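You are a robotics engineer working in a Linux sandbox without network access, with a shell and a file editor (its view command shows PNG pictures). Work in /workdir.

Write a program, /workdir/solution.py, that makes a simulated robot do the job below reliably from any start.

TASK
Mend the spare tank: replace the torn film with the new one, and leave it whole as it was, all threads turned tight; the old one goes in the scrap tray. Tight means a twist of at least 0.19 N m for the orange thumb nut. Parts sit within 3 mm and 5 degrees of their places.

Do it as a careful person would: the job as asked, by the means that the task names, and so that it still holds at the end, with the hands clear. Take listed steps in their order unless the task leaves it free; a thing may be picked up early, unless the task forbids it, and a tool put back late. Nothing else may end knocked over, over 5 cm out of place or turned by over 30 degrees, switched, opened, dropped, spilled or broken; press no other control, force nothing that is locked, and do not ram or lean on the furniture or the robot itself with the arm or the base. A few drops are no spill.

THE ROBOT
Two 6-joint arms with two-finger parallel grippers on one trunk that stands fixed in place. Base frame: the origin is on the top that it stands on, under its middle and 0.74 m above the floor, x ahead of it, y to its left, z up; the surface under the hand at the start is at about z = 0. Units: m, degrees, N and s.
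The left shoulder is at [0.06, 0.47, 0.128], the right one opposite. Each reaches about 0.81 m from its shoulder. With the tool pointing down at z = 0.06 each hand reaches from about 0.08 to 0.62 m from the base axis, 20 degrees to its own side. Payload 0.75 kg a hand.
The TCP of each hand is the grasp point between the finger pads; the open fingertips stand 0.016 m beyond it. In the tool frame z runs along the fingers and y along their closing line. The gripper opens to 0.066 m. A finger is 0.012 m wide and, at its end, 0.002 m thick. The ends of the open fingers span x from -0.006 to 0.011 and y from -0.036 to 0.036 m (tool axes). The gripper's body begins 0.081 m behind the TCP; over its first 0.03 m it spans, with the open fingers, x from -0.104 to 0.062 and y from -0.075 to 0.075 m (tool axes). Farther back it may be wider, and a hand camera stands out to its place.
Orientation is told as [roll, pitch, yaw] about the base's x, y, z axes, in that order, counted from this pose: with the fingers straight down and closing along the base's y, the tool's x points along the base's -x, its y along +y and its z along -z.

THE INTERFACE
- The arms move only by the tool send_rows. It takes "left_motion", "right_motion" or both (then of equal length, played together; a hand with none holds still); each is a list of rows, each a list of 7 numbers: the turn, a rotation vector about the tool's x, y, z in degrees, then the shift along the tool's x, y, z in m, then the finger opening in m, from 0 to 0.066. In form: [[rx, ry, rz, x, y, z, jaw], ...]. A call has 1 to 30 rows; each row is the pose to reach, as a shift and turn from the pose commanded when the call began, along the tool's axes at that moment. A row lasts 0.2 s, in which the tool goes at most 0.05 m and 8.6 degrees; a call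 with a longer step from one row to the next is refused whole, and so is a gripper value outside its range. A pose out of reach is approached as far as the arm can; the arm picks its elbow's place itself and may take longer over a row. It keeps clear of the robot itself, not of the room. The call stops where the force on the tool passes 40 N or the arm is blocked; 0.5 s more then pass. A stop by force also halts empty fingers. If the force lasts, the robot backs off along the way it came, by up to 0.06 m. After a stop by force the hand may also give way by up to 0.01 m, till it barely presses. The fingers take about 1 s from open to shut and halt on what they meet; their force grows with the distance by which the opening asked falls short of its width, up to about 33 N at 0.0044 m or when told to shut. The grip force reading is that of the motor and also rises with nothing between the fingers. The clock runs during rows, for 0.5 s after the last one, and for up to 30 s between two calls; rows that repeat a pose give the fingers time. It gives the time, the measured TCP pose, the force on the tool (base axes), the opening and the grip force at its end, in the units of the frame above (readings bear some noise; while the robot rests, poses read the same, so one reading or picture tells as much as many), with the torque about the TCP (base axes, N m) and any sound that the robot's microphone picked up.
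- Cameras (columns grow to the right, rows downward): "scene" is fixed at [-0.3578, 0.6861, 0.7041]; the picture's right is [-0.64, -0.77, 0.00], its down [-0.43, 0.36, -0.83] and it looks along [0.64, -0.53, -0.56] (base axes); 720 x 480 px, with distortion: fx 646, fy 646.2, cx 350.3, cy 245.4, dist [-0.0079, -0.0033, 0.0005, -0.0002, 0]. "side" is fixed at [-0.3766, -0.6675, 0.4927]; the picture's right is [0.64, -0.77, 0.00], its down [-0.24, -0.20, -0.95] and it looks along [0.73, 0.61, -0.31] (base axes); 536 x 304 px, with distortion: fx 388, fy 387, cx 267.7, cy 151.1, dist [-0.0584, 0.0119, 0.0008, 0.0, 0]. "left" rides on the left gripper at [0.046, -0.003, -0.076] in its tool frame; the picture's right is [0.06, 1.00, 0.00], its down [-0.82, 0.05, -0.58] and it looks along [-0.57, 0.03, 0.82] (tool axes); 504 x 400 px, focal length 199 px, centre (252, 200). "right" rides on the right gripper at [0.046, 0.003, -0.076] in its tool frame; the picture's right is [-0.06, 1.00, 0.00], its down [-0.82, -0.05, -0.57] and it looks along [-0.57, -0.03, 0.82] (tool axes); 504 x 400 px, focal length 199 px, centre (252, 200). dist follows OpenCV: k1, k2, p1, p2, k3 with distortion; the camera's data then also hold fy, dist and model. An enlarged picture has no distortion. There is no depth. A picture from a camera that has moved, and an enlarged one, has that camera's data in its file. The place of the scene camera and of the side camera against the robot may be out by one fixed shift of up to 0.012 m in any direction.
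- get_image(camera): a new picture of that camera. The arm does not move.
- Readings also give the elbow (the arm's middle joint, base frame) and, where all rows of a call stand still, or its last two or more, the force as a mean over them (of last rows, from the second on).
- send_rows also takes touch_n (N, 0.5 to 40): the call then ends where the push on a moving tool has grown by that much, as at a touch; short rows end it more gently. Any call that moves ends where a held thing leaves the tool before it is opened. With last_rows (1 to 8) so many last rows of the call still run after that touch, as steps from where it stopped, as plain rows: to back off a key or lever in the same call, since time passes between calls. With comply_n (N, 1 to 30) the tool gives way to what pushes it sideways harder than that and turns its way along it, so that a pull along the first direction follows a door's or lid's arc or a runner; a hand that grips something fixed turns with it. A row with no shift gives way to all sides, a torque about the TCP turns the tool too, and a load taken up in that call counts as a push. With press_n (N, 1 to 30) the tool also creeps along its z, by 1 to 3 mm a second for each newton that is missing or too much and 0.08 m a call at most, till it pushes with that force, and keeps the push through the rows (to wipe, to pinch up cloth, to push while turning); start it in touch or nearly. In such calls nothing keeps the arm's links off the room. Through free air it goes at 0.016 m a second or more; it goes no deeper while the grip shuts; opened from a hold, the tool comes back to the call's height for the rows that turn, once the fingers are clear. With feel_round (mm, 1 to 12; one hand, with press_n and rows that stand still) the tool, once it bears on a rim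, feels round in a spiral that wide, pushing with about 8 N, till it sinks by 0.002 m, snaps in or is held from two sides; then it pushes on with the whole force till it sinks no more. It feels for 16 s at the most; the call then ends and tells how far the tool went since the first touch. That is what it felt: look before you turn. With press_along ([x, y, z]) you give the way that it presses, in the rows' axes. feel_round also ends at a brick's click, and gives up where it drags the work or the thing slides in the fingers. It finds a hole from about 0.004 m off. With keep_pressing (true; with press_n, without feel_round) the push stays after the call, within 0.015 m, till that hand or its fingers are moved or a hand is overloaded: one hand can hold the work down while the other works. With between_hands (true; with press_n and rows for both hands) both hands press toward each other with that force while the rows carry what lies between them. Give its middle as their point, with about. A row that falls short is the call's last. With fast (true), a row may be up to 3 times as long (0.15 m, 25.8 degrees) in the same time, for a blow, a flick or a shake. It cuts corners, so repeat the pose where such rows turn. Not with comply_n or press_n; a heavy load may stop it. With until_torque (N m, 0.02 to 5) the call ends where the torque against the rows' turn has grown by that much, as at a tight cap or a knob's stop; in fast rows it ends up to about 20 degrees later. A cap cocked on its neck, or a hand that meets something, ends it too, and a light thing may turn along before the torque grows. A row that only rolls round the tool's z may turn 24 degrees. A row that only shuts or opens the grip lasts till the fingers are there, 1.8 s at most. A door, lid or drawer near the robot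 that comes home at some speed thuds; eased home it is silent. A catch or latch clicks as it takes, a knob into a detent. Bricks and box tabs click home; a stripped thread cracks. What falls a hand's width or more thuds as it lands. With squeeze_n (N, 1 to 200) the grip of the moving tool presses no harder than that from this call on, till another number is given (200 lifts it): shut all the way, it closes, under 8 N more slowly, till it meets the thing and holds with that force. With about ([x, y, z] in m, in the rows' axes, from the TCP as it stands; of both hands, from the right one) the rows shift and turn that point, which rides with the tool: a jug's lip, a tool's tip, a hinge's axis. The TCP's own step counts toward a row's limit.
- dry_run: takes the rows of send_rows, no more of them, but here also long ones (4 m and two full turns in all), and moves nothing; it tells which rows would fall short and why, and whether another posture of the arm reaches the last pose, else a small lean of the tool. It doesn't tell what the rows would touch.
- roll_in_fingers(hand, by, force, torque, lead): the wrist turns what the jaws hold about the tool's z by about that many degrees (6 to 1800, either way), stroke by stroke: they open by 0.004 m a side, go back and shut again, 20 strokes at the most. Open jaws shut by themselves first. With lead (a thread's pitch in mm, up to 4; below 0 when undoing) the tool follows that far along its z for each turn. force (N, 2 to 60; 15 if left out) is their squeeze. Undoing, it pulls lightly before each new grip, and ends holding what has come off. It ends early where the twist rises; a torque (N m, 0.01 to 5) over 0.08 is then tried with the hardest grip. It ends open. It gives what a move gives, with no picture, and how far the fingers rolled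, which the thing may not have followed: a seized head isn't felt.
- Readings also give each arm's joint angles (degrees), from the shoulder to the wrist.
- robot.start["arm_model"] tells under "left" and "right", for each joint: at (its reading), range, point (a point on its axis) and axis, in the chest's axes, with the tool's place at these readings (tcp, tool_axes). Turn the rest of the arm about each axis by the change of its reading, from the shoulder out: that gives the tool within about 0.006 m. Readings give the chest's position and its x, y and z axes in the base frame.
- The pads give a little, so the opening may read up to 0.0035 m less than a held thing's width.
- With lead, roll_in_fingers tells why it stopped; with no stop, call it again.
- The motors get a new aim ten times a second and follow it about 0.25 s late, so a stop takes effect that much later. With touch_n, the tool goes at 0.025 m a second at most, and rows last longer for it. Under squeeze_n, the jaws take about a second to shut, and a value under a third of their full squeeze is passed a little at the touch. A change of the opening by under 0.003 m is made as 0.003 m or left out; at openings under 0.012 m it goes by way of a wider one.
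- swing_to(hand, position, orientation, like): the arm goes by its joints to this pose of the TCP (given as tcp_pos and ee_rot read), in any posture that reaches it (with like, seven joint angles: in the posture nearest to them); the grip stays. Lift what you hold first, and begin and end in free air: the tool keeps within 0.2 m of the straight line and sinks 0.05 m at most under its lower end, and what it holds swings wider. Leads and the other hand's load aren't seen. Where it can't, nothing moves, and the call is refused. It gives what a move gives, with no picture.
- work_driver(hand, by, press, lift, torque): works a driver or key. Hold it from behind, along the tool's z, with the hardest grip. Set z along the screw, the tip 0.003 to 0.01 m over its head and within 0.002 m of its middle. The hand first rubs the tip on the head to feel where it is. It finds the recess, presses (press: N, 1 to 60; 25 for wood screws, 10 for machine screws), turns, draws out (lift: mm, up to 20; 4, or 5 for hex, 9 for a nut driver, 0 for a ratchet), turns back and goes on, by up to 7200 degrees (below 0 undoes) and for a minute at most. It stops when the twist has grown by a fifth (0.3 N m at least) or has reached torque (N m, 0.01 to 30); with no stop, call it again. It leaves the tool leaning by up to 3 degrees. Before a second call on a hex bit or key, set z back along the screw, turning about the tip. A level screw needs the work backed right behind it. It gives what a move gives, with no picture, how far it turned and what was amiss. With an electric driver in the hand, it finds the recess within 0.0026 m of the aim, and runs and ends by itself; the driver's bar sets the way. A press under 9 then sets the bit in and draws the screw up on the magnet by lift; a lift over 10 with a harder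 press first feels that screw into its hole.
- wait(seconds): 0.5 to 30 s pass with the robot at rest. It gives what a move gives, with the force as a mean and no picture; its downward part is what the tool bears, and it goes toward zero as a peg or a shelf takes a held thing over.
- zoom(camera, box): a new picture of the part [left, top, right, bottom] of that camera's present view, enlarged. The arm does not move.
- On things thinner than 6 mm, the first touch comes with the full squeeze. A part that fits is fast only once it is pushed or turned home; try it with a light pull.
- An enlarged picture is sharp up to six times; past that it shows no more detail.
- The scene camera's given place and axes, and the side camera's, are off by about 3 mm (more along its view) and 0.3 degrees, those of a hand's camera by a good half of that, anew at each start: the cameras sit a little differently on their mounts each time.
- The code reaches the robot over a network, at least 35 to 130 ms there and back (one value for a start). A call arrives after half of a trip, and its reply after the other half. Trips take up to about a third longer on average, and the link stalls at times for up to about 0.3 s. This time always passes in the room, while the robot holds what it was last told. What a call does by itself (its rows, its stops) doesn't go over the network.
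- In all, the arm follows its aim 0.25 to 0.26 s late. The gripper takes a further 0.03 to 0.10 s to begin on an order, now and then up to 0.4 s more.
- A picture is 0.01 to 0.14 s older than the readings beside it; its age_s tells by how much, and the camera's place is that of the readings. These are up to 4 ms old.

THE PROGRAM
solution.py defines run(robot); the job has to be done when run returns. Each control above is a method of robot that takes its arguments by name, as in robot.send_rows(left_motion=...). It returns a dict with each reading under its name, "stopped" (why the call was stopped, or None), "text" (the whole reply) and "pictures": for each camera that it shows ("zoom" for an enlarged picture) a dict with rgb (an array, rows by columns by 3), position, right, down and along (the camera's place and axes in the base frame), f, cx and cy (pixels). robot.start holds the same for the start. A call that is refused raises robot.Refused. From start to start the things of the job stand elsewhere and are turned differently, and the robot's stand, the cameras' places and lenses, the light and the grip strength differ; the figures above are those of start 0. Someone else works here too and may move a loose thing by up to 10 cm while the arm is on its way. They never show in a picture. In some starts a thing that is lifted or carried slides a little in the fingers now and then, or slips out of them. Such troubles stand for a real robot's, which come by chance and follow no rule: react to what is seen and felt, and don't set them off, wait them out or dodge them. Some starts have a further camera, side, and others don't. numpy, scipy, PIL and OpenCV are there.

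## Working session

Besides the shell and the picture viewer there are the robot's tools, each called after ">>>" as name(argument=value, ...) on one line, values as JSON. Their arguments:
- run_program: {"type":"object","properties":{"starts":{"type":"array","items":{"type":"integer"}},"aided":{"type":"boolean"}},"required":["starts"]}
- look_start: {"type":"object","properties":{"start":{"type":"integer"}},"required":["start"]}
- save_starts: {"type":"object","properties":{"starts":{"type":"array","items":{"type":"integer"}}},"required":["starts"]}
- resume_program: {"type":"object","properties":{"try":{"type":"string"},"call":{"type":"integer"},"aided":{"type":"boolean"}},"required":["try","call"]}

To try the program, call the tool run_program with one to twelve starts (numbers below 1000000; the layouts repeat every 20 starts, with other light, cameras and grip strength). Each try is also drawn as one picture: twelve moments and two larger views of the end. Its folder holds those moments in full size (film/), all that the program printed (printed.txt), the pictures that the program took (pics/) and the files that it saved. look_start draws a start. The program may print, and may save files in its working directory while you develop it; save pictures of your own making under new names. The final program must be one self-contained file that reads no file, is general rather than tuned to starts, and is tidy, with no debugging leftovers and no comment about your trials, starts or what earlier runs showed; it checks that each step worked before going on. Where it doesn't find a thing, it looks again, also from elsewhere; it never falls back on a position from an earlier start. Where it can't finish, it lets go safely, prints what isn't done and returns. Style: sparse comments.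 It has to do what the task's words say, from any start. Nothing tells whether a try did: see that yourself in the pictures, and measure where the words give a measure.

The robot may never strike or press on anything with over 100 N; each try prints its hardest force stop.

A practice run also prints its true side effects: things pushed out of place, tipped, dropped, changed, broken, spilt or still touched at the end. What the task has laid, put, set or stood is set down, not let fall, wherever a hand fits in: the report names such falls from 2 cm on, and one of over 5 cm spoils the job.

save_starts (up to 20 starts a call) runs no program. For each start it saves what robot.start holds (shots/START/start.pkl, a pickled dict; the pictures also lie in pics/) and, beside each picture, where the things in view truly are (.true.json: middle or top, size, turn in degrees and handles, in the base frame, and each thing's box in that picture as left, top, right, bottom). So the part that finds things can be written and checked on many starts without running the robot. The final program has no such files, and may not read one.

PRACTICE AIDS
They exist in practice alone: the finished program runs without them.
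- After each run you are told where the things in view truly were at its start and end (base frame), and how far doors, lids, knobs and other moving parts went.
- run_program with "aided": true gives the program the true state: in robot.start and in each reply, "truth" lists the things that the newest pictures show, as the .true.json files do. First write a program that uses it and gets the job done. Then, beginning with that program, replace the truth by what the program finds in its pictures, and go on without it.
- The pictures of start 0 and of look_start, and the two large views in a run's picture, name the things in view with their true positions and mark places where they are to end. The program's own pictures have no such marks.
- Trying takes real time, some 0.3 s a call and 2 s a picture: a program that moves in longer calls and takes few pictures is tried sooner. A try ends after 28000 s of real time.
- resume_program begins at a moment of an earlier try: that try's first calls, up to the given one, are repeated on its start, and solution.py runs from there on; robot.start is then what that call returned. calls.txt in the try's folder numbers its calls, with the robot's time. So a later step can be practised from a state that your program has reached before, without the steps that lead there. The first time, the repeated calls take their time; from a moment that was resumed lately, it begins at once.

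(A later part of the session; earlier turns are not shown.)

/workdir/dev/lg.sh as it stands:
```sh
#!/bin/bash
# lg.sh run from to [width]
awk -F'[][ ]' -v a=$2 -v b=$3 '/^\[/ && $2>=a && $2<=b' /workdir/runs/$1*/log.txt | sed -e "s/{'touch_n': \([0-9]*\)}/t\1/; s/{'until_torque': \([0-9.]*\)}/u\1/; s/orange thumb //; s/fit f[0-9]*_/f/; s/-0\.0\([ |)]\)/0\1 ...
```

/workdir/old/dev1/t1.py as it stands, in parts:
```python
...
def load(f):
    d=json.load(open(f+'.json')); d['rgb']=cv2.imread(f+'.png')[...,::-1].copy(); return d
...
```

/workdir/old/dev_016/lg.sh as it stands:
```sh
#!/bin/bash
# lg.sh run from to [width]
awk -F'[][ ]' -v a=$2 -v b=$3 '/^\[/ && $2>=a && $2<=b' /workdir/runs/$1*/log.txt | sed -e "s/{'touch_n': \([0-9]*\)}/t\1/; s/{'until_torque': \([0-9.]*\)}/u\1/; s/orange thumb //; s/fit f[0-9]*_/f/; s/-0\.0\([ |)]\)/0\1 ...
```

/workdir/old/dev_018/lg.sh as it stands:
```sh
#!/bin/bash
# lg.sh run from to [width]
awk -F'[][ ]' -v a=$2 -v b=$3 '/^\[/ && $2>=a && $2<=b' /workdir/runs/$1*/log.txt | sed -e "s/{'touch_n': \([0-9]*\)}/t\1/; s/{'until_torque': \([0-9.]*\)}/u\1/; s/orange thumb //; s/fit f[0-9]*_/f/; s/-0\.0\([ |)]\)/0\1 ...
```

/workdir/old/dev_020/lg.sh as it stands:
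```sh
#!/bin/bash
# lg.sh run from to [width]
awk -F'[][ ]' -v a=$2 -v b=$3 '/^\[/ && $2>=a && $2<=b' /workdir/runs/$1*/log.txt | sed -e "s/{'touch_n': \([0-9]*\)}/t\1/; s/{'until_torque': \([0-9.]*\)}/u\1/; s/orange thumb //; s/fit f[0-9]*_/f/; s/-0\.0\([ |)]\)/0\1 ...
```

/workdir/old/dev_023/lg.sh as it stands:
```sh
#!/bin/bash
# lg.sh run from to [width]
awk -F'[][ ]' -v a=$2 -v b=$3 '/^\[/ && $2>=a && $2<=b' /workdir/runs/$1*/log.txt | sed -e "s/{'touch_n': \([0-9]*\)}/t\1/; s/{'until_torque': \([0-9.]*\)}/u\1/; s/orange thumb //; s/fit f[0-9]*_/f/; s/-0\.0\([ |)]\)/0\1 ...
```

```bash
cd /workdir; dev/lg.sh 029_start5324 215 226 300; echo; dev/lg.sh 029_start5324 366 452 250 | grep -v "TRUTH \(nut\|torn\|new\|scrap\|leaf\|wooden\|steel\|black\)"
```

```text
[215 516s] send l 3 t5 [-197.9 37. 19. ] [1.0 0.5 90.3] F [-0.5 0.1 0.7] Tz 0.01 op 14.5 33.3 lower<set_down
[216 517s] send l 2 [-198.2 36.7 18.8] [1.1 0.6 90.3] F [0.1 -0.3 0.3] Tz -0.02 op 29.5 0.1 grip<release
[217 519s] send l 6 [-199.6 35.5 53.7] [0.9 0.7 90.2] F [-0.2 -0.1 -1.5] Tz -0.06 op 29.5 0 release<set_down
[218 519s] f095 <genexpr><register rim 363/504 (-148.1 64.0 0|0 0 179.7) arm [-0.18 0.08 -1.13 0.02 0.06 -0.06]
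[218 519s] f096 <genexpr><register rim 363/504 (-148.1 64.0 0|0 0 179.7) arm [-0.18 0.08 -1.13 0.02 0.06 -0.06]
[218 519s] CARRY rim right 0.9469937155458085 (-99.4 89.8 21.0|0.0 0 -90.3)
[219 522s] send l 5 [-200.5 34.3 92.7] [0.9 0.7 90.1] F [1.0 -0.4 -0.9] Tz -0.05 op 29.5 0.1 rise<travel
[220 528s] send l 30 [40.2 223.8 176.9] [-0.3 -2.9 -107.5] F [0.4 -2.1 1.4] Tz -0.03 op 29.5 0.2 travel<park
[221 533s] send l 22 [200. 349.8 225.5] [-1.4 -0.7 0.7] F [-1.0 0.8 -0.5] Tz -0.04 op 29.5 0 travel<park
[222 542s] send r 30 [-37.7 -136.6 183.6] [-2.2 2.6 164.6] F [0.7 -1.9 -1.3] Tz -0.03 op 29.7 0 travel<close_in
[223 548s] send r 22 [-194.1 -0.3 156.8] [2.9 2.3 -88.2] F [1.8 -4.6 -1.4] Tz -0.03 op 29.7 0 travel<close_in
[224 549s] send r 8 [-142.7 62.9 107.8] [3.0 1.8 -86.8] F [2.4 -5.1 -0.9] Tz -0.03 op 29.7 0.1 travel<close_in
[224 549s] TROUBLE the right arm was stopped: out of reach
[225 554s] send r 7 [-205.8 -10.7 166.8] [2.9 2.2 -87.9] F [-3.9 4.9 0.4] Tz 0.01 op 29.7 0.1 travel<park
[226 560s] send r 30 [39.4 -209. 207.3] [-3.3 -0.5 110.1] F [-0.3 2.5 -0.4] Tz 0.07 op 29.7 0.1 travel<park

[366 791s] send l 8 [-84.7 153.3 63.7] [-1.1 -1.3 -89.2] F [0.0 -0.6 -2.1] Tz -0.02 op 12.0 33.4 take<carry
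[366 791s] TRUTH red gasket (-143 160 49 y-90 t0)
[367 791s] f194 <genexpr><register stop 5/15 new 43/51 (137.0 6.4 8.0|0 0 0.3) rim 83/172 (-148.0 154.2 0|0 0 0.7) gask 126/141 (-149.2 153.3 40.5|-0.1 -0.3 0.9) arm [-2.56 1.13 -0.24 -0.17 0.22 0.13]
[368 793s] send l 5 [-84.3 153.5 93.3] [-1.1 -1.2 -89.2] F [-0.1 0.3 -2.0] Tz -0.03 op 12.0 32.9 rise<travel
[368 793s] TRUTH red gasket (-142 160 79 y-90 t0)
[369 797s] send l 13 [218.3 142.4 89.3] [-0.5 -1.9 -90.0] F [-1.1 2.3 -1.6] Tz 0.01 op 12.0 33.3 travel<slip_on
[369 797s] TRUTH red gasket (155 150 75 y-90 t1)
[370 799s] send l 8 [197.5 -27.2 93.1] [-0.1 -1.7 -90.1] F [-1.2 4.5 -2.2] Tz -0.03 op 12.0 33.2 travel<slip_on
[370 799s] TRUTH red gasket (135 -20 78 y-90 t0)
[371 800s] send l 3 [199.1 -23.2 82.9] [-0.5 -1.7 -89.9] F [1.2 -4.1 -0.7] Tz 0.01 op 12.0 32.9 settle<slip_on
[371 800s] TRUTH red gasket (137 -16 68 y-90 t0)
[372 800s] f195 <genexpr><register stop 25/38 new 90/138 gask 140/146 (137.2 -21.5 59.4|-0.2 0.5 0.1) arm [-3.07 -2.48 -3.1 -0.29 -0.86 0.29]
[372 800s] f196 <genexpr><register stop 30/33 new 51/120 gask 141/147 (137.2 -21.5 59.4|-0.2 0.5 0.1) arm [3.21 -0.23 0.96 0.04 0.05 0.28]
[373 800s] f197 <genexpr><register stop 24/38 new 91/125 gask 115/124 (139.9 -18.7 63.3|0.1 1.6 -0.2) arm [-1.64 -0.58 -1.09 -0.12 -0.23 -0.03]
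[373 800s] f198 <genexpr><register stop 24/38 new 91/125 gask 115/124 (139.9 -18.7 63.3|0.1 1.6 -0.2) arm [-1.64 -0.58 -1.09 -0.12 -0.23 -0.03]
[374 803s] send l 5 [195.3 -1.6 75.6] [1.2 -2.4 -89.3] F [2.4 -4.6 0.9] Tz 0.02 op 12.0 32.4 settle<slip_on
[374 803s] TRUTH red gasket (134 5 59 y-90 t2)
[375 804s] send l 3 [193.8 -0.2 75.8] [1.5 -2.1 -89.7] F [0.6 -3.0 -0.4] Tz 0.04 op 12.0 32.7 settle<slip_on
[375 804s] TRUTH red gasket (132 7 59 y-90 t2)
[376 806s] send l 3 [194.6 0.9 73.7] [1.1 -2.2 -89.5] F [0.6 -0.6 2.6] Tz 0.13 op 12.0 32.5 settle<slip_on
[376 806s] TRUTH red gasket (133 7 58 y-90 t1)
[377 807s] send l 3 [194.7 1.1 73.4] [1.1 -2.1 -89.5] F [-0.8 1.7 -0.5] Tz 0.05 op 12.0 33.1 settle<slip_on
[377 807s] TRUTH red gasket (133 8 58 y-90 t1)
[378 807s] f199 <genexpr><register stop 8/55 new 68/110 gask 139/146 (137.6 5.4 54.0|0.1 0.8 0.4) arm [-0.04 -0.17 -0.03 -0.11 -0.17 0.06]
[378 807s] f200 <genexpr><register stop 8/55 new 68/110 gask 139/146 (137.6 5.4 54.0|0.1 0.8 0.4) arm [-0.04 -0.17 -0.03 -0.11 -0.17 0.06]
[378 807s] OFFSET [0.6 -0.2 42.8 0.5 0.2 41.1 -0.1 0.2 41.6 -0.1 -0.2 43.3]
[379 808s] send l 6 t5 [194.8 0.9 71.8] [1.4 -2.3 -89.6] F [0.6 -1.7 1.4] Tz -0.02 op 12.0 33.3 STOP row 3 lower<is_on
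[379 808s] TRUTH red gasket (133 7 57 y-90 t0)
[380 810s] send l 6 t5 [194.6 0.4 71.7] [1.6 -2.4 -89.7] F [-0.8 -0.3 -0.7] Tz -0.03 op 12.0 33.0 STOP row 4 lower<is_on
[381 811s] send l 6 t12 [194.2 1.1 72.3] [1.8 -2.4 -89.8] F [-0.8 1.3 1.1] Tz 0.09 op 12.0 32.8 STOP row 5 lower<is_on
[381 811s] TRUTH red gasket (133 8 57 y-90 t0)
[382 811s] f201 <genexpr><register stop 8/52 new 71/105 gask 128/131 (137.1 6.1 54.1|0.3 1.8 0.1) arm [-0.56 -0.14 -0.05 -0.01 -0.08 0.04]
[382 811s] f202 <genexpr><register stop 8/52 new 71/105 gask 128/131 (137.1 6.1 54.1|0.3 1.8 0.1) arm [-0.56 -0.14 -0.05 -0.01 -0.08 0.04]
[382 811s] OFFSET [0.2 0.6 43.4 0.2 0.5 40.2 0.3 0.5 41.2 0.3 0.6 44.3]
[383 817s] send l 24 [195.7 -1.1 72. ] [4.1 -3.1 -90.0] F [-1.3 1.3 3.7] Tz -0.05 op 12.3 32.6 slip_on<carry
[383 817s] TRUTH red gasket (135 6 57 y-91 t0)
[384 819s] send l 6 t5 [195.4 -0.5 72. ] [3.9 -2.9 -89.9] F [-1.2 2.0 -0.7] Tz 0.1 op 12.3 32.6 STOP row 5 lower<is_on
[384 819s] TRUTH red gasket (134 6 57 y-90 t0)
[385 821s] send l 6 t12 [196.2 -1.6 71.6] [4.1 -3.0 -89.9] F [-0.1 4.6 9.2] Tz -0.26 op 12.3 32.7 lower<is_on
[385 821s] TRUTH red gasket (135 6 57 y-91 t0)
[386 821s] f203 <genexpr><register stop 6/53 new 69/101 gask 143/149 (140.1 4.5 54.1|0.1 1.7 -0.7) arm [-0.04 -0.09 -0.25 -0.04 -0.04 -0.03]
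[386 821s] f204 <genexpr><register stop 6/53 new 69/101 gask 143/149 (140.1 4.5 54.1|0.1 1.7 -0.7) arm [-0.04 -0.09 -0.25 -0.04 -0.04 -0.03]
[386 821s] OFFSET [1.8 -0.5 43.7 1.8 -1.7 40.8 3.7 -1.8 41.1 3.7 -0.5 44. ]
[387 823s] send l 4 [196.6 -1.4 81.8] [4.2 -2.5 -89.8] F [-0.2 0.6 -2.4] Tz -0.03 op 12.3 32.8 rise<travel
[387 823s] TRUTH red gasket (135 6 66 y-90 t1)
[388 824s] send l 4 [194.2 -29.3 85.5] [5.6 -3.2 -89.2] F [-1.2 4.2 -1.6] Tz -0.02 op 12.3 33.0 travel<slip_on
[388 824s] TRUTH red gasket (134 -23 68 y-90 t3)
[389 825s] send l 3 [193.7 -25.4 78.5] [6.0 -3.3 -89.2] F [1.1 -4.2 -1.4] Tz -0.01 op 12.3 32.8 settle<slip_on
[389 825s] TRUTH red gasket (134 -19 61 y-90 t3)
[390 825s] TRUTH red gasket (134 -19 60 y-90 t3)
[390 825s] f205 <genexpr><register stop 22/31 new 63/112 (137.6 6.4 8.0|0 0 0.6) gask 146/155 (138.8 -20.7 57.7|0.2 -1.2 0.4) arm [-0.23 0.63 -0.21 -0.07 0.04 -0.1 ]
[390 825s] f206 <genexpr><register stop 22/31 new 63/112 (137.6 6.4 8.0|0 0 0.6) gask 146/155 (138.8 -20.7 57.7|0.2 -1.2 0.4) arm [-0.23 0.63 -0.21 -0.07 0.04 -0.1 ]
[391 825s] TRUTH red gasket (133 -19 60 y-90 t3)
[391 825s] f207 <genexpr><register stop 21/31 new 64/112 gask 145/155 (139.1 -21.4 57.8|0.2 -1.3 0.5) arm [-0.1 -0.04 -0.15 -0. 0. -0.02]
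[391 825s] f208 <genexpr><register stop 21/31 new 64/112 gask 145/155 (139.1 -21.4 57.8|0.2 -1.3 0.5) arm [-0.1 -0.04 -0.15 -0. 0. -0.02]
[392 828s] send l 5 [194.2 -2.9 76.2] [5.1 -4.5 -88.7] F [2.6 -7.9 0.2] Tz 0.28 op 12.0 32.5 settle<slip_on
[392 828s] TRUTH red gasket (134 2 58 y-89 t3)
[393 829s] send l 3 [194.5 -2.5 74.7] [4.5 -4.8 -88.6] F [1.7 -5.2 6.0] Tz 0.3 op 12.0 33.0 settle<slip_on
[393 829s] TRUTH red gasket (134 2 57 y-88 t3)
[394 830s] send l 3 [194.5 -2.5 74.5] [4.6 -4.7 -88.7] F [1.7 -6.1 4.1] Tz 0.37 op 12.0 33.0 settle<slip_on
[395 831s] send l 3 [194.2 -2.3 74.5] [5.0 -4.5 -89.1] F [1.2 -6.0 1.8] Tz 0.49 op 12.3 32.8 settle<slip_on
[396 831s] f209 <genexpr><register stop 10/41 new 58/101 gask 142/149 (139.2 -0.6 54.9|-0.7 -0.4 1.9) arm [-0.18 -0.09 0.34 -0.04 -0.03 0.06]
[396 831s] f210 <genexpr><register stop 10/41 new 57/101 gask 142/149 (139.2 -0.6 54.9|-0.7 -0.4 1.9) arm [-0.2 -0.09 0.34 -0.05 -0.03 0.06]
[396 831s] OFFSET [4.3 -7.5 43.2 4.3 -4.6 43.9 -0.2 -4.7 42. -0.2 -7.6 41.4]
[397 833s] send l 3 [193.8 -2.2 75.8] [5.1 -4.8 -90.2] F [4.0 -8.0 0.7] Tz 0.61 op 12.3 33.5 settle<slip_on
[397 833s] TRUTH red gasket (133 2 58 y-88 t3)
[398 834s] send l 3 [193.7 -2.1 75.6] [5.0 -4.8 -90.2] F [3.1 -6.2 3.3] Tz 0.61 op 12.3 33.6 settle<slip_on
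[399 835s] send l 3 [193.7 -1.9 75.1] [5.0 -4.6 -90.5] F [3.5 -7.6 2.2] Tz 0.62 op 12.5 32.9 settle<slip_on
[400 837s] send l 3 [193.6 -1.7 74.8] [5.0 -4.6 -90.5] F [3.7 -9.8 4.4] Tz 0.66 op 12.5 33.3 settle<slip_on
[400 837s] TRUTH red gasket (133 2 57 y-88 t3)
[401 837s] f211 <genexpr><register stop 5/38 new 53/99 gask 73/133 (138.6 1.3 54.4|0.2 -0.4 0.9) arm [-0.06 -0.12 0.05 -0.02 -0.03 0.01]
[401 837s] f212 <genexpr><register stop 5/38 new 53/99 gask 73/133 (138.6 1.3 54.4|0.3 -0.4 0.9) arm [-0.06 -0.12 0.05 -0.02 -0.03 0.01]
[401 837s] f213 register<sight stop 5/38 new 53/99 gask 73/133 (138.6 1.3 54.4|0.2 -0.4 0.9) arm [-0.06 -0.12 0.05 -0.02 -0.03 0.01]
[401 837s] OFFSET [2.4 -4.9 41.8 2.4 -3.6 42.4 0.3 -3.6 43.1 0.3 -5. 42.5]
[402 838s] send l 3 [194.6 0.7 75.7] [4.8 -5.2 -91.0] F [3.7 -12.5 2.5] Tz 0.63 op 12.7 32.8 settle<slip_on
[402 838s] TRUTH red gasket (134 3 58 y-87 t3)
[403 840s] send l 3 [194.8 1.2 73.7] [4.8 -5.2 -91.2] F [4.2 -8.3 3.1] Tz 0.69 op 13.0 32.7 settle<slip_on
[403 840s] TRUTH red gasket (134 3 57 y-87 t2)
[404 841s] send l 3 [194.7 1.4 73. ] [4.7 -4.8 -91.2] F [2.3 -4.9 1.7] Tz 0.57 op 13.0 32.9 settle<slip_on
[404 841s] TRUTH red gasket (134 3 57 y-86 t2)
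[405 842s] send l 3 [194.3 1.8 73.5] [4.8 -4.7 -91.2] F [4.9 -10.5 1.3] Tz 0.6 op 13.0 33.0 settle<slip_on
[406 842s] f214 <genexpr><register stop 4/46 new 57/97 gask 63/131 (139.0 5.1 53.7|1.9 0.2 0.6) arm [-0.19 -0.07 0.05 0.03 -0. 0.03]
[406 842s] f215 <genexpr><register stop 4/46 new 57/97 gask 63/131 (139.0 5.1 53.7|1.9 0.2 0.6) arm [-0.19 -0.07 0.05 0.03 -0. 0.03]
[406 842s] f216 register<sight stop 4/46 new 57/97 gask 63/132 (139.0 5.1 53.7|1.9 0.2 0.6) arm [-0.19 -0.07 0.05 0.03 -0. 0.03]
[406 842s] OFFSET [2.4 -0.8 39.3 2.4 -0.1 39. 1.2 -0.2 44. 1.2 -0.9 44.3]
[407 844s] send l 3 [193.9 3.6 76.6] [5.5 -6.5 -91.9] F [5.4 -12.5 4.6] Tz 0.53 op 13.2 33.0 settle<slip_on
[407 844s] TRUTH red gasket (134 4 58 y-86 t4)
[408 845s] send l 3 [194.3 4.3 72.1] [5.3 -6.4 -91.8] F [4.7 -7.7 6.3] Tz 0.54 op 13.8 33.1 settle<slip_on
[408 845s] TRUTH red gasket (134 4 56 y-85 t3)
[409 846s] send l 3 [194.2 3.9 70.9] [5.2 -6.0 -91.6] F [2.7 -2.8 3.0] Tz 0.41 op 13.8 32.8 settle<slip_on
[409 846s] TRUTH red gasket (134 4 55 y-85 t2)
[410 848s] send l 3 [194. 3.9 71.1] [5.2 -6.0 -91.7] F [4.6 -7.3 0.2] Tz 0.52 op 13.8 33.1 settle<slip_on
[411 848s] f217 <genexpr><register stop 3/44 new 53/92 gask 55/126 (138.5 6.8 52.1|2.0 0.8 0.3) arm [0.03 -0.11 0.07 -0.03 -0.02 -0.02]
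[411 848s] f218 <genexpr><register stop 3/44 new 53/92 gask 55/126 (138.5 6.8 52.1|2.0 0.8 0.3) arm [0.03 -0.11 0.07 -0.03 -0.02 -0.02]
[411 848s] f219 register<sight stop 3/44 new 52/92 gask 55/126 (138.5 6.7 52.1|2.0 0.8 0.3) arm [0.03 -0.11 0.07 -0.03 -0.02 -0.02]
[411 848s] OFFSET [1.5 1. 38.1 1.4 1.5 36.7 0.8 1.4 42. 0.8 0.9 43.3]
[412 850s] send l 3 [192.6 5. 75.1] [6.1 -7.7 -92.3] F [5.8 -10.2 3.4] Tz 0.42 op 13.5 32.6 settle<slip_on
[412 850s] TRUTH red gasket (133 4 57 y-85 t4)
[413 851s] send l 3 [192.2 4.6 72.6] [6.1 -7.7 -92.3] F [3.1 -3.1 5.5] Tz 0.46 op 13.5 32.9 settle<slip_on
[413 851s] TRUTH red gasket (132 4 55 y-85 t4)
[414 852s] send l 3 [191.7 3.9 71.6] [6.1 -7.5 -92.3] F [2.1 -1.2 4.1] Tz 0.34 op 13.5 33.5 settle<slip_on
[414 852s] TRUTH red gasket (131 4 55 y-86 t4)
[415 853s] send l 3 [191.3 4.1 71.9] [6.1 -7.8 -92.3] F [4.7 -7.9 3.2] Tz 0.26 op 13.5 33.1 settle<slip_on
[416 853s] f220 <genexpr><register stop 4/41 new 42/117 gask 55/141 (136.2 6.6 51.4|0.7 -0.1 0.1) arm [-0.17 -0.15 0.24 -0.02 -0.02 0.03]
[416 853s] f221 <genexpr><register stop 4/41 new 42/117 gask 54/141 (136.1 6.6 51.4|0.7 -0.1 0.1) arm [-0.17 -0.15 0.24 -0.02 -0.02 0.03]
[416 853s] f222 register<sight stop 4/41 new 42/117 gask 55/139 (136.2 6.6 51.4|0.7 -0.1 0.1) arm [-0.17 -0.15 0.24 -0.02 -0.02 0.03]
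[416 853s] OFFSET [-1.1 1.2 38.1 -1.1 1.1 38.3 -0.9 1.1 40.3 -0.9 1.2 40.1]
[417 855s] send l 6 t5 [191.1 3.9 69. ] [5.9 -8.1 -91.8] F [0.3 -1.3 1.2] Tz 0.19 op 13.5 32.7 STOP row 3 lower<is_on
[417 855s] TRUTH red gasket (131 4 53 y-86 t5)
[418 857s] send l 5 t5 [191.9 -0.6 69.6] [6.1 -9.4 -92.2] F [-0.9 0.6 4.5] Tz 0.29 op 12.7 32.3 lower<is_on
[418 857s] TRUTH red gasket (132 2 52 y-89 t7)
[419 859s] send l 5 t12 [191.6 -1.1 65.8] [6.0 -9.8 -91.8] F [0.1 -1.3 6.0] Tz 0.41 op 12.7 33.1 lower<is_on
[419 859s] TRUTH red gasket (131 2 49 y-90 t8)
[420 860s] send l 4 t12 [191.9 -0.8 64.2] [6.1 -9.8 -91.9] F [-0.2 -5.0 6.6] Tz 0.51 op 13.0 33.3 lower<is_on
[420 860s] TRUTH red gasket (131 3 48 y-89 t9)
[421 862s] send l 4 t12 [191.9 -0.8 63.8] [6.1 -9.8 -91.9] F [-0.1 -5.6 5.3] Tz 0.64 op 13.0 32.8 lower<is_on
[422 862s] f223 <genexpr><register stop 6/42 new 15/85 gask 76/126 (137.6 -0.1 42.1|-3.0 -1.2 0.8) arm [0.06 -0.31 0.23 -0.03 -0.02 -0.01]
[422 862s] f224 <genexpr><register stop 6/42 new 15/85 gask 76/126 (137.6 -0.1 42.1|-3.0 -1.2 0.8) arm [0.06 -0.32 0.23 -0.03 -0.02 -0.01]
[422 862s] OFFSET [0.1 -5.5 32.9 0.1 -4.8 32.9 -0.9 -4.8 29.6 -0.9 -5.5 29.6]
[423 867s] send l 24 [192.5 1.8 64.7] [6.3 -8.8 -92.5] F [-0.4 -5.0 4.5] Tz 0.56 op 13.0 32.7 slip_on<carry
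[423 867s] TRUTH red gasket (132 4 48 y-88 t9)
[424 869s] send l 4 t5 [193.1 2.2 62. ] [6.3 -8.8 -92.4] F [0.6 -5.4 5.8] Tz 0.49 op 13.2 33.1 lower<is_on
[424 869s] TRUTH red gasket (133 4 46 y-88 t10)
[425 870s] send l 3 t5 [192.9 2.4 61. ] [6.2 -8.8 -92.3] F [0.8 -5.5 5.6] Tz 0.48 op 13.5 32.5 lower<is_on
[426 870s] f225 <genexpr><register stop 5/39 plat 0/5 new 14/79 gask 49/125 (138.2 3.9 40.1|0.3 -0.6 0.4) arm [0.16 -0.26 0.15 -0.03 -0.03 0.01]
[426 870s] f226 <genexpr><register stop 5/39 plat 0/5 new 14/79 gask 49/123 (138.2 3.9 40.1|0.4 -0.6 0.4) arm [0.17 -0.26 0.15 -0.03 -0.03 0.01]
[426 870s] f227 register<sight stop 5/39 plat 0/5 new 14/79 gask 49/123 (138.2 3.9 40.2|0.3 -0.6 0.4) arm [0.16 -0.26 0.15 -0.03 -0.03 0.01]
[426 870s] OFFSET [0.5 -1. 28.5 0.5 -1.1 28.7 0.6 -1.1 28.1 0.6 -1. 27.8]
[427 872s] send l 12 t8 [192.9 2.1 57. ] [6.1 -8.7 -92.0] F [-0.6 -1.3 -0.1] Tz 0.17 op 13.2 33.4 STOP row 4 slide<slip_on
[427 872s] TRUTH red gasket (132 4 43 y-89 t12)
[428 872s] f228 <genexpr><register stop 5/41 plat 0/8 new 11/75 gask 47/133 (138.0 3.2 36.3|-1.3 -0.2 0.1) arm [0.34 -0.34 -0.02 -0.04 -0.05 -0. ]
[428 872s] f229 <genexpr><register stop 5/41 plat 0/8 new 11/75 gask 46/132 (138.1 3.2 36.3|-1.2 -0.3 0.1) arm [0.34 -0.34 -0.02 -0.04 -0.05 -0. ]
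[428 872s] f230 register<sight stop 5/41 plat 0/8 new 11/75 gask 47/133 (138.0 3.2 36.3|-1.3 -0.2 0.1) arm [0.34 -0.34 -0.03 -0.04 -0.05 -0. ]
[428 872s] f231 <genexpr><register stop 5/42 plat 0/6 new 12/76 gask 58/141 (138.0 3.0 36.3|-1.7 0 0.1) arm [-0.09 -1.37 -0.6 0.02 -0.07 -0.24]
[428 872s] f232 <genexpr><register stop 36/40 plat 24/49 new 24/107 gask 56/141 (138.0 3.1 36.3|-1.6 -0.1 0.1) arm [8.35 4.99 3. -0.59 -0.07 -0.05]
[428 872s] f233 register<sight stop 33/42 plat 23/48 new 19/110 gask 57/143 (138.0 3.0 36.3|-1.6 -0.1 0.1) arm [8.67 1.18 1.5 0. -0. 0.07]
[429 876s] send l 9 t11 [193.6 0.6 55.3] [5.9 -9.6 -92.0] F [0.3 -0.5 2.9] Tz 0.02 op 13.0 33.0 STOP row 9 slide<slip_on
[429 876s] TRUTH red gasket (133 4 41 y-90 t14)
[430 876s] f234 <genexpr><register stop 35/41 plat 25/45 new 25/120 gask 62/124 (130.8 -4.0 30.6|-3.2 -0.9 0.2) arm [0.21 0.05 0.14 -0.06 0.02 0.01]
[430 876s] f235 <genexpr><register stop 35/41 plat 25/45 new 25/120 gask 62/124 (130.8 -4.0 30.6|-3.2 -0.9 0.2) arm [0.21 0.05 0.15 -0.06 0.02 0.01]
[430 876s] f236 register<sight stop 35/41 plat 25/44 new 25/120 gask 61/122 (130.8 -4.1 30.7|-3.3 -0.9 0.2) arm [0.2 0.05 0.15 -0.05 0.02 0.01]
[431 878s] send l 9 t14 [194.3 -1. 55.3] [4.6 -9.2 -91.6] F [-3.2 2.8 8.6] Tz 0.33 op 12.5 33.3 slide<slip_on
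[431 878s] TRUTH red gasket (133 4 41 y-91 t14)
[432 878s] f237 <genexpr><register stop 29/36 plat 21/48 new 24/123 gask 48/123 (130.8 -5.2 31.9|-4.2 0.2 -0.2) arm [0.06 -0.05 0.17 0.01 0.01 0.02]
[432 878s] f238 <genexpr><register stop 29/36 plat 22/48 new 24/123 gask 48/122 (130.8 -5.2 31.9|-4.3 0.2 -0.2) arm [0.05 -0.05 0.17 0.01 0. 0.02]
[432 878s] f239 register<sight stop 29/36 plat 21/48 new 24/123 gask 47/122 (130.8 -5.2 31.9|-4.3 0.2 -0.2) arm [0.06 -0.05 0.17 0.01 0.01 0.02]
[433 882s] send l 9 t14 [194.3 -1.4 54.8] [4.7 -7.3 -91.3] F [-4.9 0 20.0] Tz 0.24 op 12.5 33.0 slide<slip_on
[434 882s] f240 <genexpr><register stop 35/43 plat 23/46 new 23/124 gask 75/146 (130.8 -4.8 31.0|-3.6 0.2 -0.5) arm [-0.09 0.18 -0.06 -0.02 0.03 -0.01]
[434 882s] f241 <genexpr><register stop 35/43 plat 23/46 new 23/124 gask 75/146 (130.8 -4.8 31.0|-3.6 0.2 -0.5) arm [-0.09 0.18 -0.06 -0.02 0.03 -0.01]
[434 882s] f242 register<sight stop 35/43 plat 23/47 new 23/124 gask 74/145 (130.8 -4.8 31.1|-3.7 0.2 -0.5) arm [-0.09 0.18 -0.06 -0.02 0.03 -0.01]
[435 885s] send l 9 t14 [194.3 -1.4 54.3] [4.9 -5.9 -91.1] F [-6.0 -1.1 24.8] Tz 0.29 op 12.5 32.7 slide<slip_on
[435 885s] TRUTH red gasket (134 4 41 y-91 t14)
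[436 885s] f243 <genexpr><register stop 34/44 plat 24/41 (137.4 5.5 0|0.0 0 0.0) new 26/126 gask 71/144 (130.9 -4.5 30.7|-3.0 0.3 -0.5) arm [-0.14 0.08 -0.11 0.02 0.02 -0.01]
[436 885s] f244 register<sight stop 34/44 plat 23/41 (137.4 5.5 0|0.0 0 0.0) new 26/126 gask 71/144 (130.9 -4.5 30.7|-2.9 0.3 -0.5) arm [-0.14 0.08 -0.11 0.02 0.02 -0.01]
[437 887s] send l 9 t14 [194.4 -1.2 54.1] [5.3 -5.4 -91.1] F [-7.4 -3.1 27.4] Tz 0.32 op 12.5 33.0 slide<slip_on
[438 887s] f245 <genexpr><register stop 37/46 plat 25/46 new 26/126 gask 68/151 (131.1 -4.4 30.7|-3.7 0.6 -0.7) arm [-0.03 0.15 -0.13 -0.04 0.1 -0. ]
[438 887s] f246 register<sight stop 38/46 plat 23/46 new 26/126 gask 67/151 (131.1 -4.4 30.7|-3.7 0.5 -0.7) arm [-0.03 0.15 -0.13 -0.04 0.1 -0.01]
[439 891s] send l 9 t14 [194.7 -0.9 53.5] [6.1 -3.8 -91.0] F [-9.4 -1.3 29.7] Tz 0.37 op 12.7 32.9 slide<slip_on
[439 891s] TRUTH red gasket (134 4 41 y-90 t14)
[440 891s] f247 <genexpr><register stop 38/46 plat 23/43 new 26/125 gask 62/147 (131.5 -3.3 30.3|-2.8 0.3 -1.0) arm [-0.18 0.16 -0.12 0. 0.05 -0.02]
[440 891s] f248 register<sight stop 38/46 plat 23/43 new 26/125 gask 62/147 (131.5 -3.3 30.3|-2.8 0.3 -1.0) arm [-0.17 0.16 -0.12 -0. 0.06 -0.02]
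[441 894s] send l 9 t14 [195.1 -0.4 53.2] [6.9 -3.3 -90.8] F [-10.0 -3.9 34.3] Tz 0.33 op 13.0 32.8 slide<slip_on
[441 894s] TRUTH red gasket (135 4 41 y-90 t14)
[442 894s] f249 <genexpr><register stop 40/46 plat 21/43 new 26/124 gask 57/143 (132.3 -3.2 29.6|-2.1 -0.3 -0.6) arm [-0.06 0.13 -0.14 -0.04 0.07 -0. ]
[442 894s] f250 register<sight stop 40/46 plat 21/43 new 26/124 gask 57/143 (132.3 -3.2 29.6|-2.1 -0.3 -0.6) arm [-0.06 0.13 -0.14 -0.04 0.07 -0. ]
[443 896s] send l 9 t14 [195.7 -0.8 53.4] [7.1 -3.2 -90.8] F [0.7 -1.3 2.5] Tz -0.02 op 13.0 32.6 STOP row 5 stops so far: 1 the hardest at 41 N the force on the tool passed its limit at 41 N (the readings are from after the stop); the slide<slip_on
[444 896s] f251 <genexpr><register stop 39/44 plat 20/42 new 25/123 (138.3 6.3 8.0|0.0 0 0) gask 56/137 (133.1 -3.8 29.6|-2.1 -0.6 -0.6) arm [0.24 -0.06 0.01 -0.03 0.03 -0.01]
[444 896s] f252 register<sight stop 39/44 plat 20/43 new 25/123 (138.3 6.3 8.0|0.0 0 0) gask 56/137 (133.1 -3.8 29.6|-2.1 -0.6 -0.6) arm [0.24 -0.06 0.01 -0.03 0.03 -0.01]
[445 898s] send l 9 t17 [195.8 -0.7 53.4] [6.6 -3.4 -90.8] F [-1.6 0.4 11.0] Tz 0.17 op 13.0 33.0 stops so far: 1 the hardest at 41 N slide<slip_on
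[446 898s] f253 <genexpr><register stop 39/46 plat 21/43 new 25/126 gask 57/140 (132.9 -3.6 30.0|-2.4 -0.4 -0.6) arm [0.04 -0.01 0.03 0. -0.01 -0.01]
[446 898s] f254 register<sight stop 39/46 plat 21/43 new 25/126 gask 58/141 (132.8 -3.5 30.2|-2.3 -0.2 -0.7) arm [0.04 -0.01 0.03 0. -0.01 -0.01]
[447 901s] send l 9 t17 [196. -0.7 53.2] [6.5 -3.1 -90.4] F [-5.3 1.0 22.2] Tz -0.05 op 12.7 33.1 stops so far: 1 the hardest at 41 N slide<slip_on
[447 901s] TRUTH red gasket (136 4 41 y-90 t14)
[448 901s] f255 <genexpr><register stop 38/46 plat 20/41 new 24/126 gask 58/139 (132.9 -3.7 30.2|-2.7 0 -0.6) arm [0. 0.01 -0. 0.01 -0.01 -0.01]
[448 901s] f256 register<sight stop 38/46 plat 20/41 new 24/126 gask 58/139 (132.9 -3.7 30.2|-2.7 0 -0.6) arm [0. 0.02 -0. 0.01 -0.01 -0.01]
[449 904s] send l 9 t17 [196.3 -0.7 53.1] [6.4 -2.6 -89.9] F [-5.3 2.2 26.0] Tz 0.09 op 12.7 33.0 stops so far: 1 the hardest at 41 N slide<slip_on
[450 904s] f257 <genexpr><register stop 39/47 plat 14/27 new 22/124 gask 65/136 (133.2 -4.0 30.2|-3.3 0.3 -0.4) arm [-0.01 0.06 -0.02 -0. 0.01 -0. ]
[450 904s] f258 register<sight stop 39/47 plat 14/27 new 19/121 gask 65/136 (133.2 -4.0 30.2|-3.3 0.3 -0.4) arm [-0.01 0.06 -0.02 -0.01 0.01 -0. ]
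[450 904s] TROUBLE the gasket sticks on the studs
[451 906s] send l 10 t5 [196.5 -0.9 53.2] [6.5 -2.6 -89.9] F [0.3 -1.5 3.3] Tz -0.02 op 12.7 32.7 STOP row 3 stops so far: 1 the hardest at 41 N lower<let_go
[452 908s] send l 10 t12 [196.6 -1.1 53.3] [6.5 -2.7 -89.9] F [0.2 -0.5 1.2] Tz 0 op 12.7 32.7 STOP row 5 stops so far: 1 the hardest at 41 N lower<let_go
```

```bash
cd /workdir; python3 - <<'EOF'
import pickle
for run,ns in (('029_start302',[117]),('029_start5324',[224])):
    log,start=pickle.load(open('runs/%s/log.pkl'%run,'rb'))
    for n in ns:
        print(run,n,log[n-1][2]['text'][:1500]); print()
EOF
dev/lg.sh 029_start302 131 142 200 | grep -v TRUTH | awk 'NR<14 || NR%12==0' | head -50; cat dev/pic.py; cat dev/refit.py; ls runs/029_start5324 | head -20
```

```text
029_start302 117 time_s: 326.7
left_tcp_pos: [-0.1065, 0.3691, 0.0711]
left_ee_rot: [-1.4, 0.7, 136.8]
left_ft_force: [0.0, -0.6, 0.7]
left_wrist_torque: [0.02, -0.01, -0.03]
left_opening: 0.0258
left_grip_force: 32.9
left_joint angles: [149.0, -21.6, 0.0, 143.4, -0.3, 59.8, -74.0]
left_elbow: [0.107, 0.4978, 0.429]
left hand out of reach, approached as far as the arm can: row 2 (row 2: the arm would meet the robot's body; short by 0.01 m and 0.0 degrees)
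right_tcp_pos: [0.1937, -0.3636, 0.2315]
right_ee_rot: [-1.0, 2.2, -3.2]
right_ft_force: [1.3, 0.0, 0.0]
right_wrist_torque: [0.0, 0.0, 0.0]
right_opening: 0.0659
right_grip_force: 0.1
right_joint angles: [37.8, -34.4, 0.0, 120.2, 0.7, 96.5, 41.0]
right_elbow: [-0.0349, -0.5441, 0.4088]
left joints allow a turn about the tool's z of: [100.0, -50.0]
chest position: [0.0, -0.0, 0.1281]
chest axes: [[1.0, 0.0, 0.0], [0.0, 1.0, 0.0], [0.0, 0.0, 1.0]]

029_start5324 224 time_s: 549.2
left_tcp_pos: [0.2012, 0.349, 0.2273]
left_ee_rot: [-1.6, -1.0, 0.8]
left_ft_force: [-0.8, 0.4, -0.2]
left_wrist_torque: [0.0, -0.02, -0.04]
left_opening: 0.0295
left_grip_force: 0.0
left_joint angles: [40.0, -34.3, 0.0, 120.9, 0.6, 91.6, 40.7]
left_elbow: [-0.0322, 0.5469, 0.4089]
right_tcp_pos: [-0.1427, 0.0629, 0.1078]
right_ee_rot: [3.0, 1.8, -86.8]
right_ft_force: [2.4, -5.1, -0.9]
right_wrist_torque: [0.05, 0.01, -0.03]
right_opening: 0.0297
right_grip_force: 0.1
right_joint angles: [112.0, 50.4, 0.0, 33.2, -3.5, 95.6, -161.5]
right_elbow: [-0.0408, -0.2209, 0.273]
right hand out of reach, approached as far as the arm can: row 5 (row 5: the arm would meet the robot's body; short by 0.022 m and 0.0 degrees)
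right joints allow a turn about the tool's z of: [230.0, -10.0]
chest position: [0.0, -0.0, 0.128]
chest axes: [[1.0, 0.0, 0.0], [0.0, 1.0, 0.0], [0.0, 0.0, 1.0]]

[131 360s] send r 19 [-172.7 -139.8 222.6] [-0.9 3.2 86.8] F [2.1 -2.4 -1.4] Tz -0.06 op 65.9 0.1 travel<go_over
[132 362s] send r 5 [-153.7 -86.1 222.2] [-0.6 2.9 86.9] F [0.8 -2.7 -1.0] Tz -0.07 op 65.9 0 travel<go_over
[134 365s] send r 11 [-189.8 -47.8 170. ] [1.0 2.1 131.8] F [2.2 -3.8 -0.9] Tz -0.03 op 65.9 0 travel<go_over
[135 368s] send r 11 [-147.9 -10.4 118.4] [2.5 -0.1 176.7] F [-1.0 1.8 1.3] Tz 0 op 65.9 0 travel<go_over
[140 376s] send r 9 [-154.4 -194.9 171.7] [2.0 0.4 176.9] F [-1.3 1.7 0.4] Tz 0.03 op 65.9 0 travel<go_over
[141 380s] send r 19 [301. -310. 218.7] [1.4 -2.9 176.8] F [-1.8 -1.3 -1.7] Tz -0.07 op 65.9 0 travel<go_over
import sys,pickle,glob,cv2,numpy as np
d=glob.glob('/workdir/runs/%s*'%sys.argv[1])[0]
log,start=pickle.load(open(d+'/log.pkl','rb'))
ims=[]
for n in sys.argv[2:]:
    name,kw,o=log[int(n)-1]
    for c,p in o['pictures'].items():
        im=cv2.imdecode(p['rgb'],1)[...,::-1].copy(); k=min(600/im.shape[1],476/im.shape[0]); im=cv2.resize(im,None,fx=k,fy=k); im=cv2.copyMakeBorder(im,0,476-im.shape[0],0,600-im.shape[1],0)
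        cv2.putText(im,n+c,(5,468),0,.7,(0,255,255),2); ims.append(im)
n=min(3,len(ims)); ims+=[ims[0]*0]*(-len(ims)%n)
cv2.imwrite('/tmp/a.jpg',np.vstack([np.hstack(ims[k:k+n]) for k in range(0,len(ims),n)]))
exec(open('/workdir/dev/tools.py').read())
def records(run):
    R = Run(run)
    for r in pickle.load(open('/workdir/runs/%s/fits.pkl' % run, 'rb')):
        if r['who'] == 'sight': yield R, r
def true_of(R, call, name):
    for _, _, o in R.log[:call][::-1]:
        ts = [t for t in o.get('truth') or [] if name in t['name']]
        if ts: return ts
def rebuild(R, r):
    o = R.log[r['call'] - 1][2]; p = list(o['pictures'].values())[0]
    v = View(dict(p, rgb=cv2.imdecode(p['rgb'], 1))); v.eye, v.axes, v.hidden = r['eye'], r['axes'], cv2.imdecode(r['hidden'], 0)
    arm = Cam(r['arm'][0], [1] * 6); arm.cov = r['arm'][1]; parts = []
    for name, shape, T, cov, held in r['parts']:
        p = Part(name, globals()[shape], T); p.cov = cov; parts.append(p)
        if held: arm.held = p
    return v, parts, arm
def refit(R, r):
    v, parts, arm = rebuild(R, r); first = {}
    for k in r['first']:
        mover = (parts + [arm])[k]; sought = [mover] if mover is not arm else [p for p in parts if p is not arm.held]
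        d = np.sqrt(np.diag(arm.cov + sought[0].cov)); span = min(0.045, 2.5 * np.hypot(d[:2].max() / 1000, np.radians(d[3:5].max()) * norm(v.eye - sought[0].T[:3, 3])))
        first = {mover: search(v, parts, sought, span, max(0.002, span / 12), np.arange(-3, 4) * min(3.0, d[5]))}
    return Fit([v], parts, r['reaches'], arm, first), v, parts, arm
def show(fit, v, s=1.5):
    return draw(v, [Part('', p.shape, fit.apparent(i) @ p.T) for i, p in enumerate(fit.parts)], s)
if __name__ == '__main__':
    ims = []
    for run in ['015_start40', '015_start46', '015_start53', '015_start59']:
        for R, r in records(run):
            names = [p[0] for p in r['parts']]
            if 'rim' not in names: continue
            i = names.index('rim')
            if r['expected'][i] < 170 or names.count('nut') > 2: continue
            fit, v, parts, arm = refit(R, r)
            t = true_of(R, r['call'], 'rim')[0]; off = parts[0].T[:3, 3] - np.r_[truths(int(run.split('start')[1]) % 20)['steel bottom plate']['centre'][:2], 0]
            T = fit.motion(i) @ parts[i].T
            print(run[-2:], r['call'], 'H' if r['parts'][i][4] else ' ', '%d/%d -> %d/%d' % (r['matched'][i], r['expected'][i], fit.matched[i], fit.expected[i]), 'err', ((apply(T, (0, 0, .01)) - off - t['centre']) * 1000).round(1), 'tilt %.1f' % tilt_of(T), t['tilt'])
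            if r['parts'][i][4] or parts[i].T[2, 3] < 0.01: ims.append(show(fit, v, 1))
    ims = ims[:12]; ims += [ims[0] * 0] * (12 - len(ims))
    cv2.imwrite('/tmp/a.jpg', np.vstack([np.hstack(ims[k:k + 4]) for k in (0, 4, 8)]))
calls.txt
f0003_001.jpg
f0006_002.jpg
f0009_003.jpg
f0009_004.jpg
f0011_005.jpg
f0011_006.jpg
f0012_007.jpg
f0012_008.jpg
f0012_009.jpg
f0012_010.jpg
f0012_011.jpg
f0012_012.jpg
f0012_013.jpg
f0015_014.jpg
f0015_015.jpg
f0015_016.jpg
f0015_017.jpg
f0018_018.jpg
f0018_019.jpg
```

```bash
cd /workdir/runs/029_start5324; python3 - <<'EOF'
import cv2,numpy as np
names=['f0372_195','f0372_196','f0378_199','f0428_232']
ims=[cv2.imread(n+'.jpg') for n in names]
cv2.imwrite('/tmp/a.jpg',np.vstack([np.hstack(ims[:2]),np.hstack(ims[2:])]))
EOF
cd /workdir; python3 dev/ks.py 029_start302 130 200 | head -30; grep -n "^\[13[3-9] " runs/029_start302/log.txt | grep -v TRUTH | cut -c1-170 | tail -12
```

```text
== 29_start302
    145 confirm f086 nut 22/90 (315.4 -284.2 12.0|1.5 -89.2 176.9) of 33
    149 confirm f128 nut 19/90  of 33
    156 confirm f152 nut 23/86 (318.3 -166.3 12.5|0.2 89.5 -178.3) of 33
    160 confirm f185 nut 19/86 (312.2 -284.7 12.6|-0.9 88.4 177.1) of 33
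    170 confirm f212 nut 10/49 (-19.2 -635.3 13.3|-0.8 89.9 63.3) of 33
    173 confirm f260 nut 17/71 (-36.7 -706.5 14.7|0.8 0.0 0.0) of 33
    179 confirm f293 nut 22/91 (64.8 -713.3 13.1|-0.1 88.8 79.9) of 33
    182 confirm f323 nut 9/45 (-7.1 -691.6 13.4|-1.6 89.7 -68.5) of 33
    190 confirm f359 nut 19/85 (383.4 -669.6 13.1|-0.9 -87.7 26.8) of 33
    194 confirm f392 nut 24/94 (479.5 -709.2 14.0|-0.4 88.2 113.7) of 33
    199 confirm f428 nut 16/89  of 33
254:[134 365s] send r 11 [-189.8 -47.8 170. ] [1.0 2.1 131.8] F [2.2 -3.8 -0.9] Tz -0.03 op 65.9 0.0 travel<go_over
255:[135 368s] send r 11 [-147.9 -10.4 118.4] [2.5 -0.1 176.7] F [-1.0 1.8 1.3] Tz 0.0 op 65.9 0.0 travel<go_over
```

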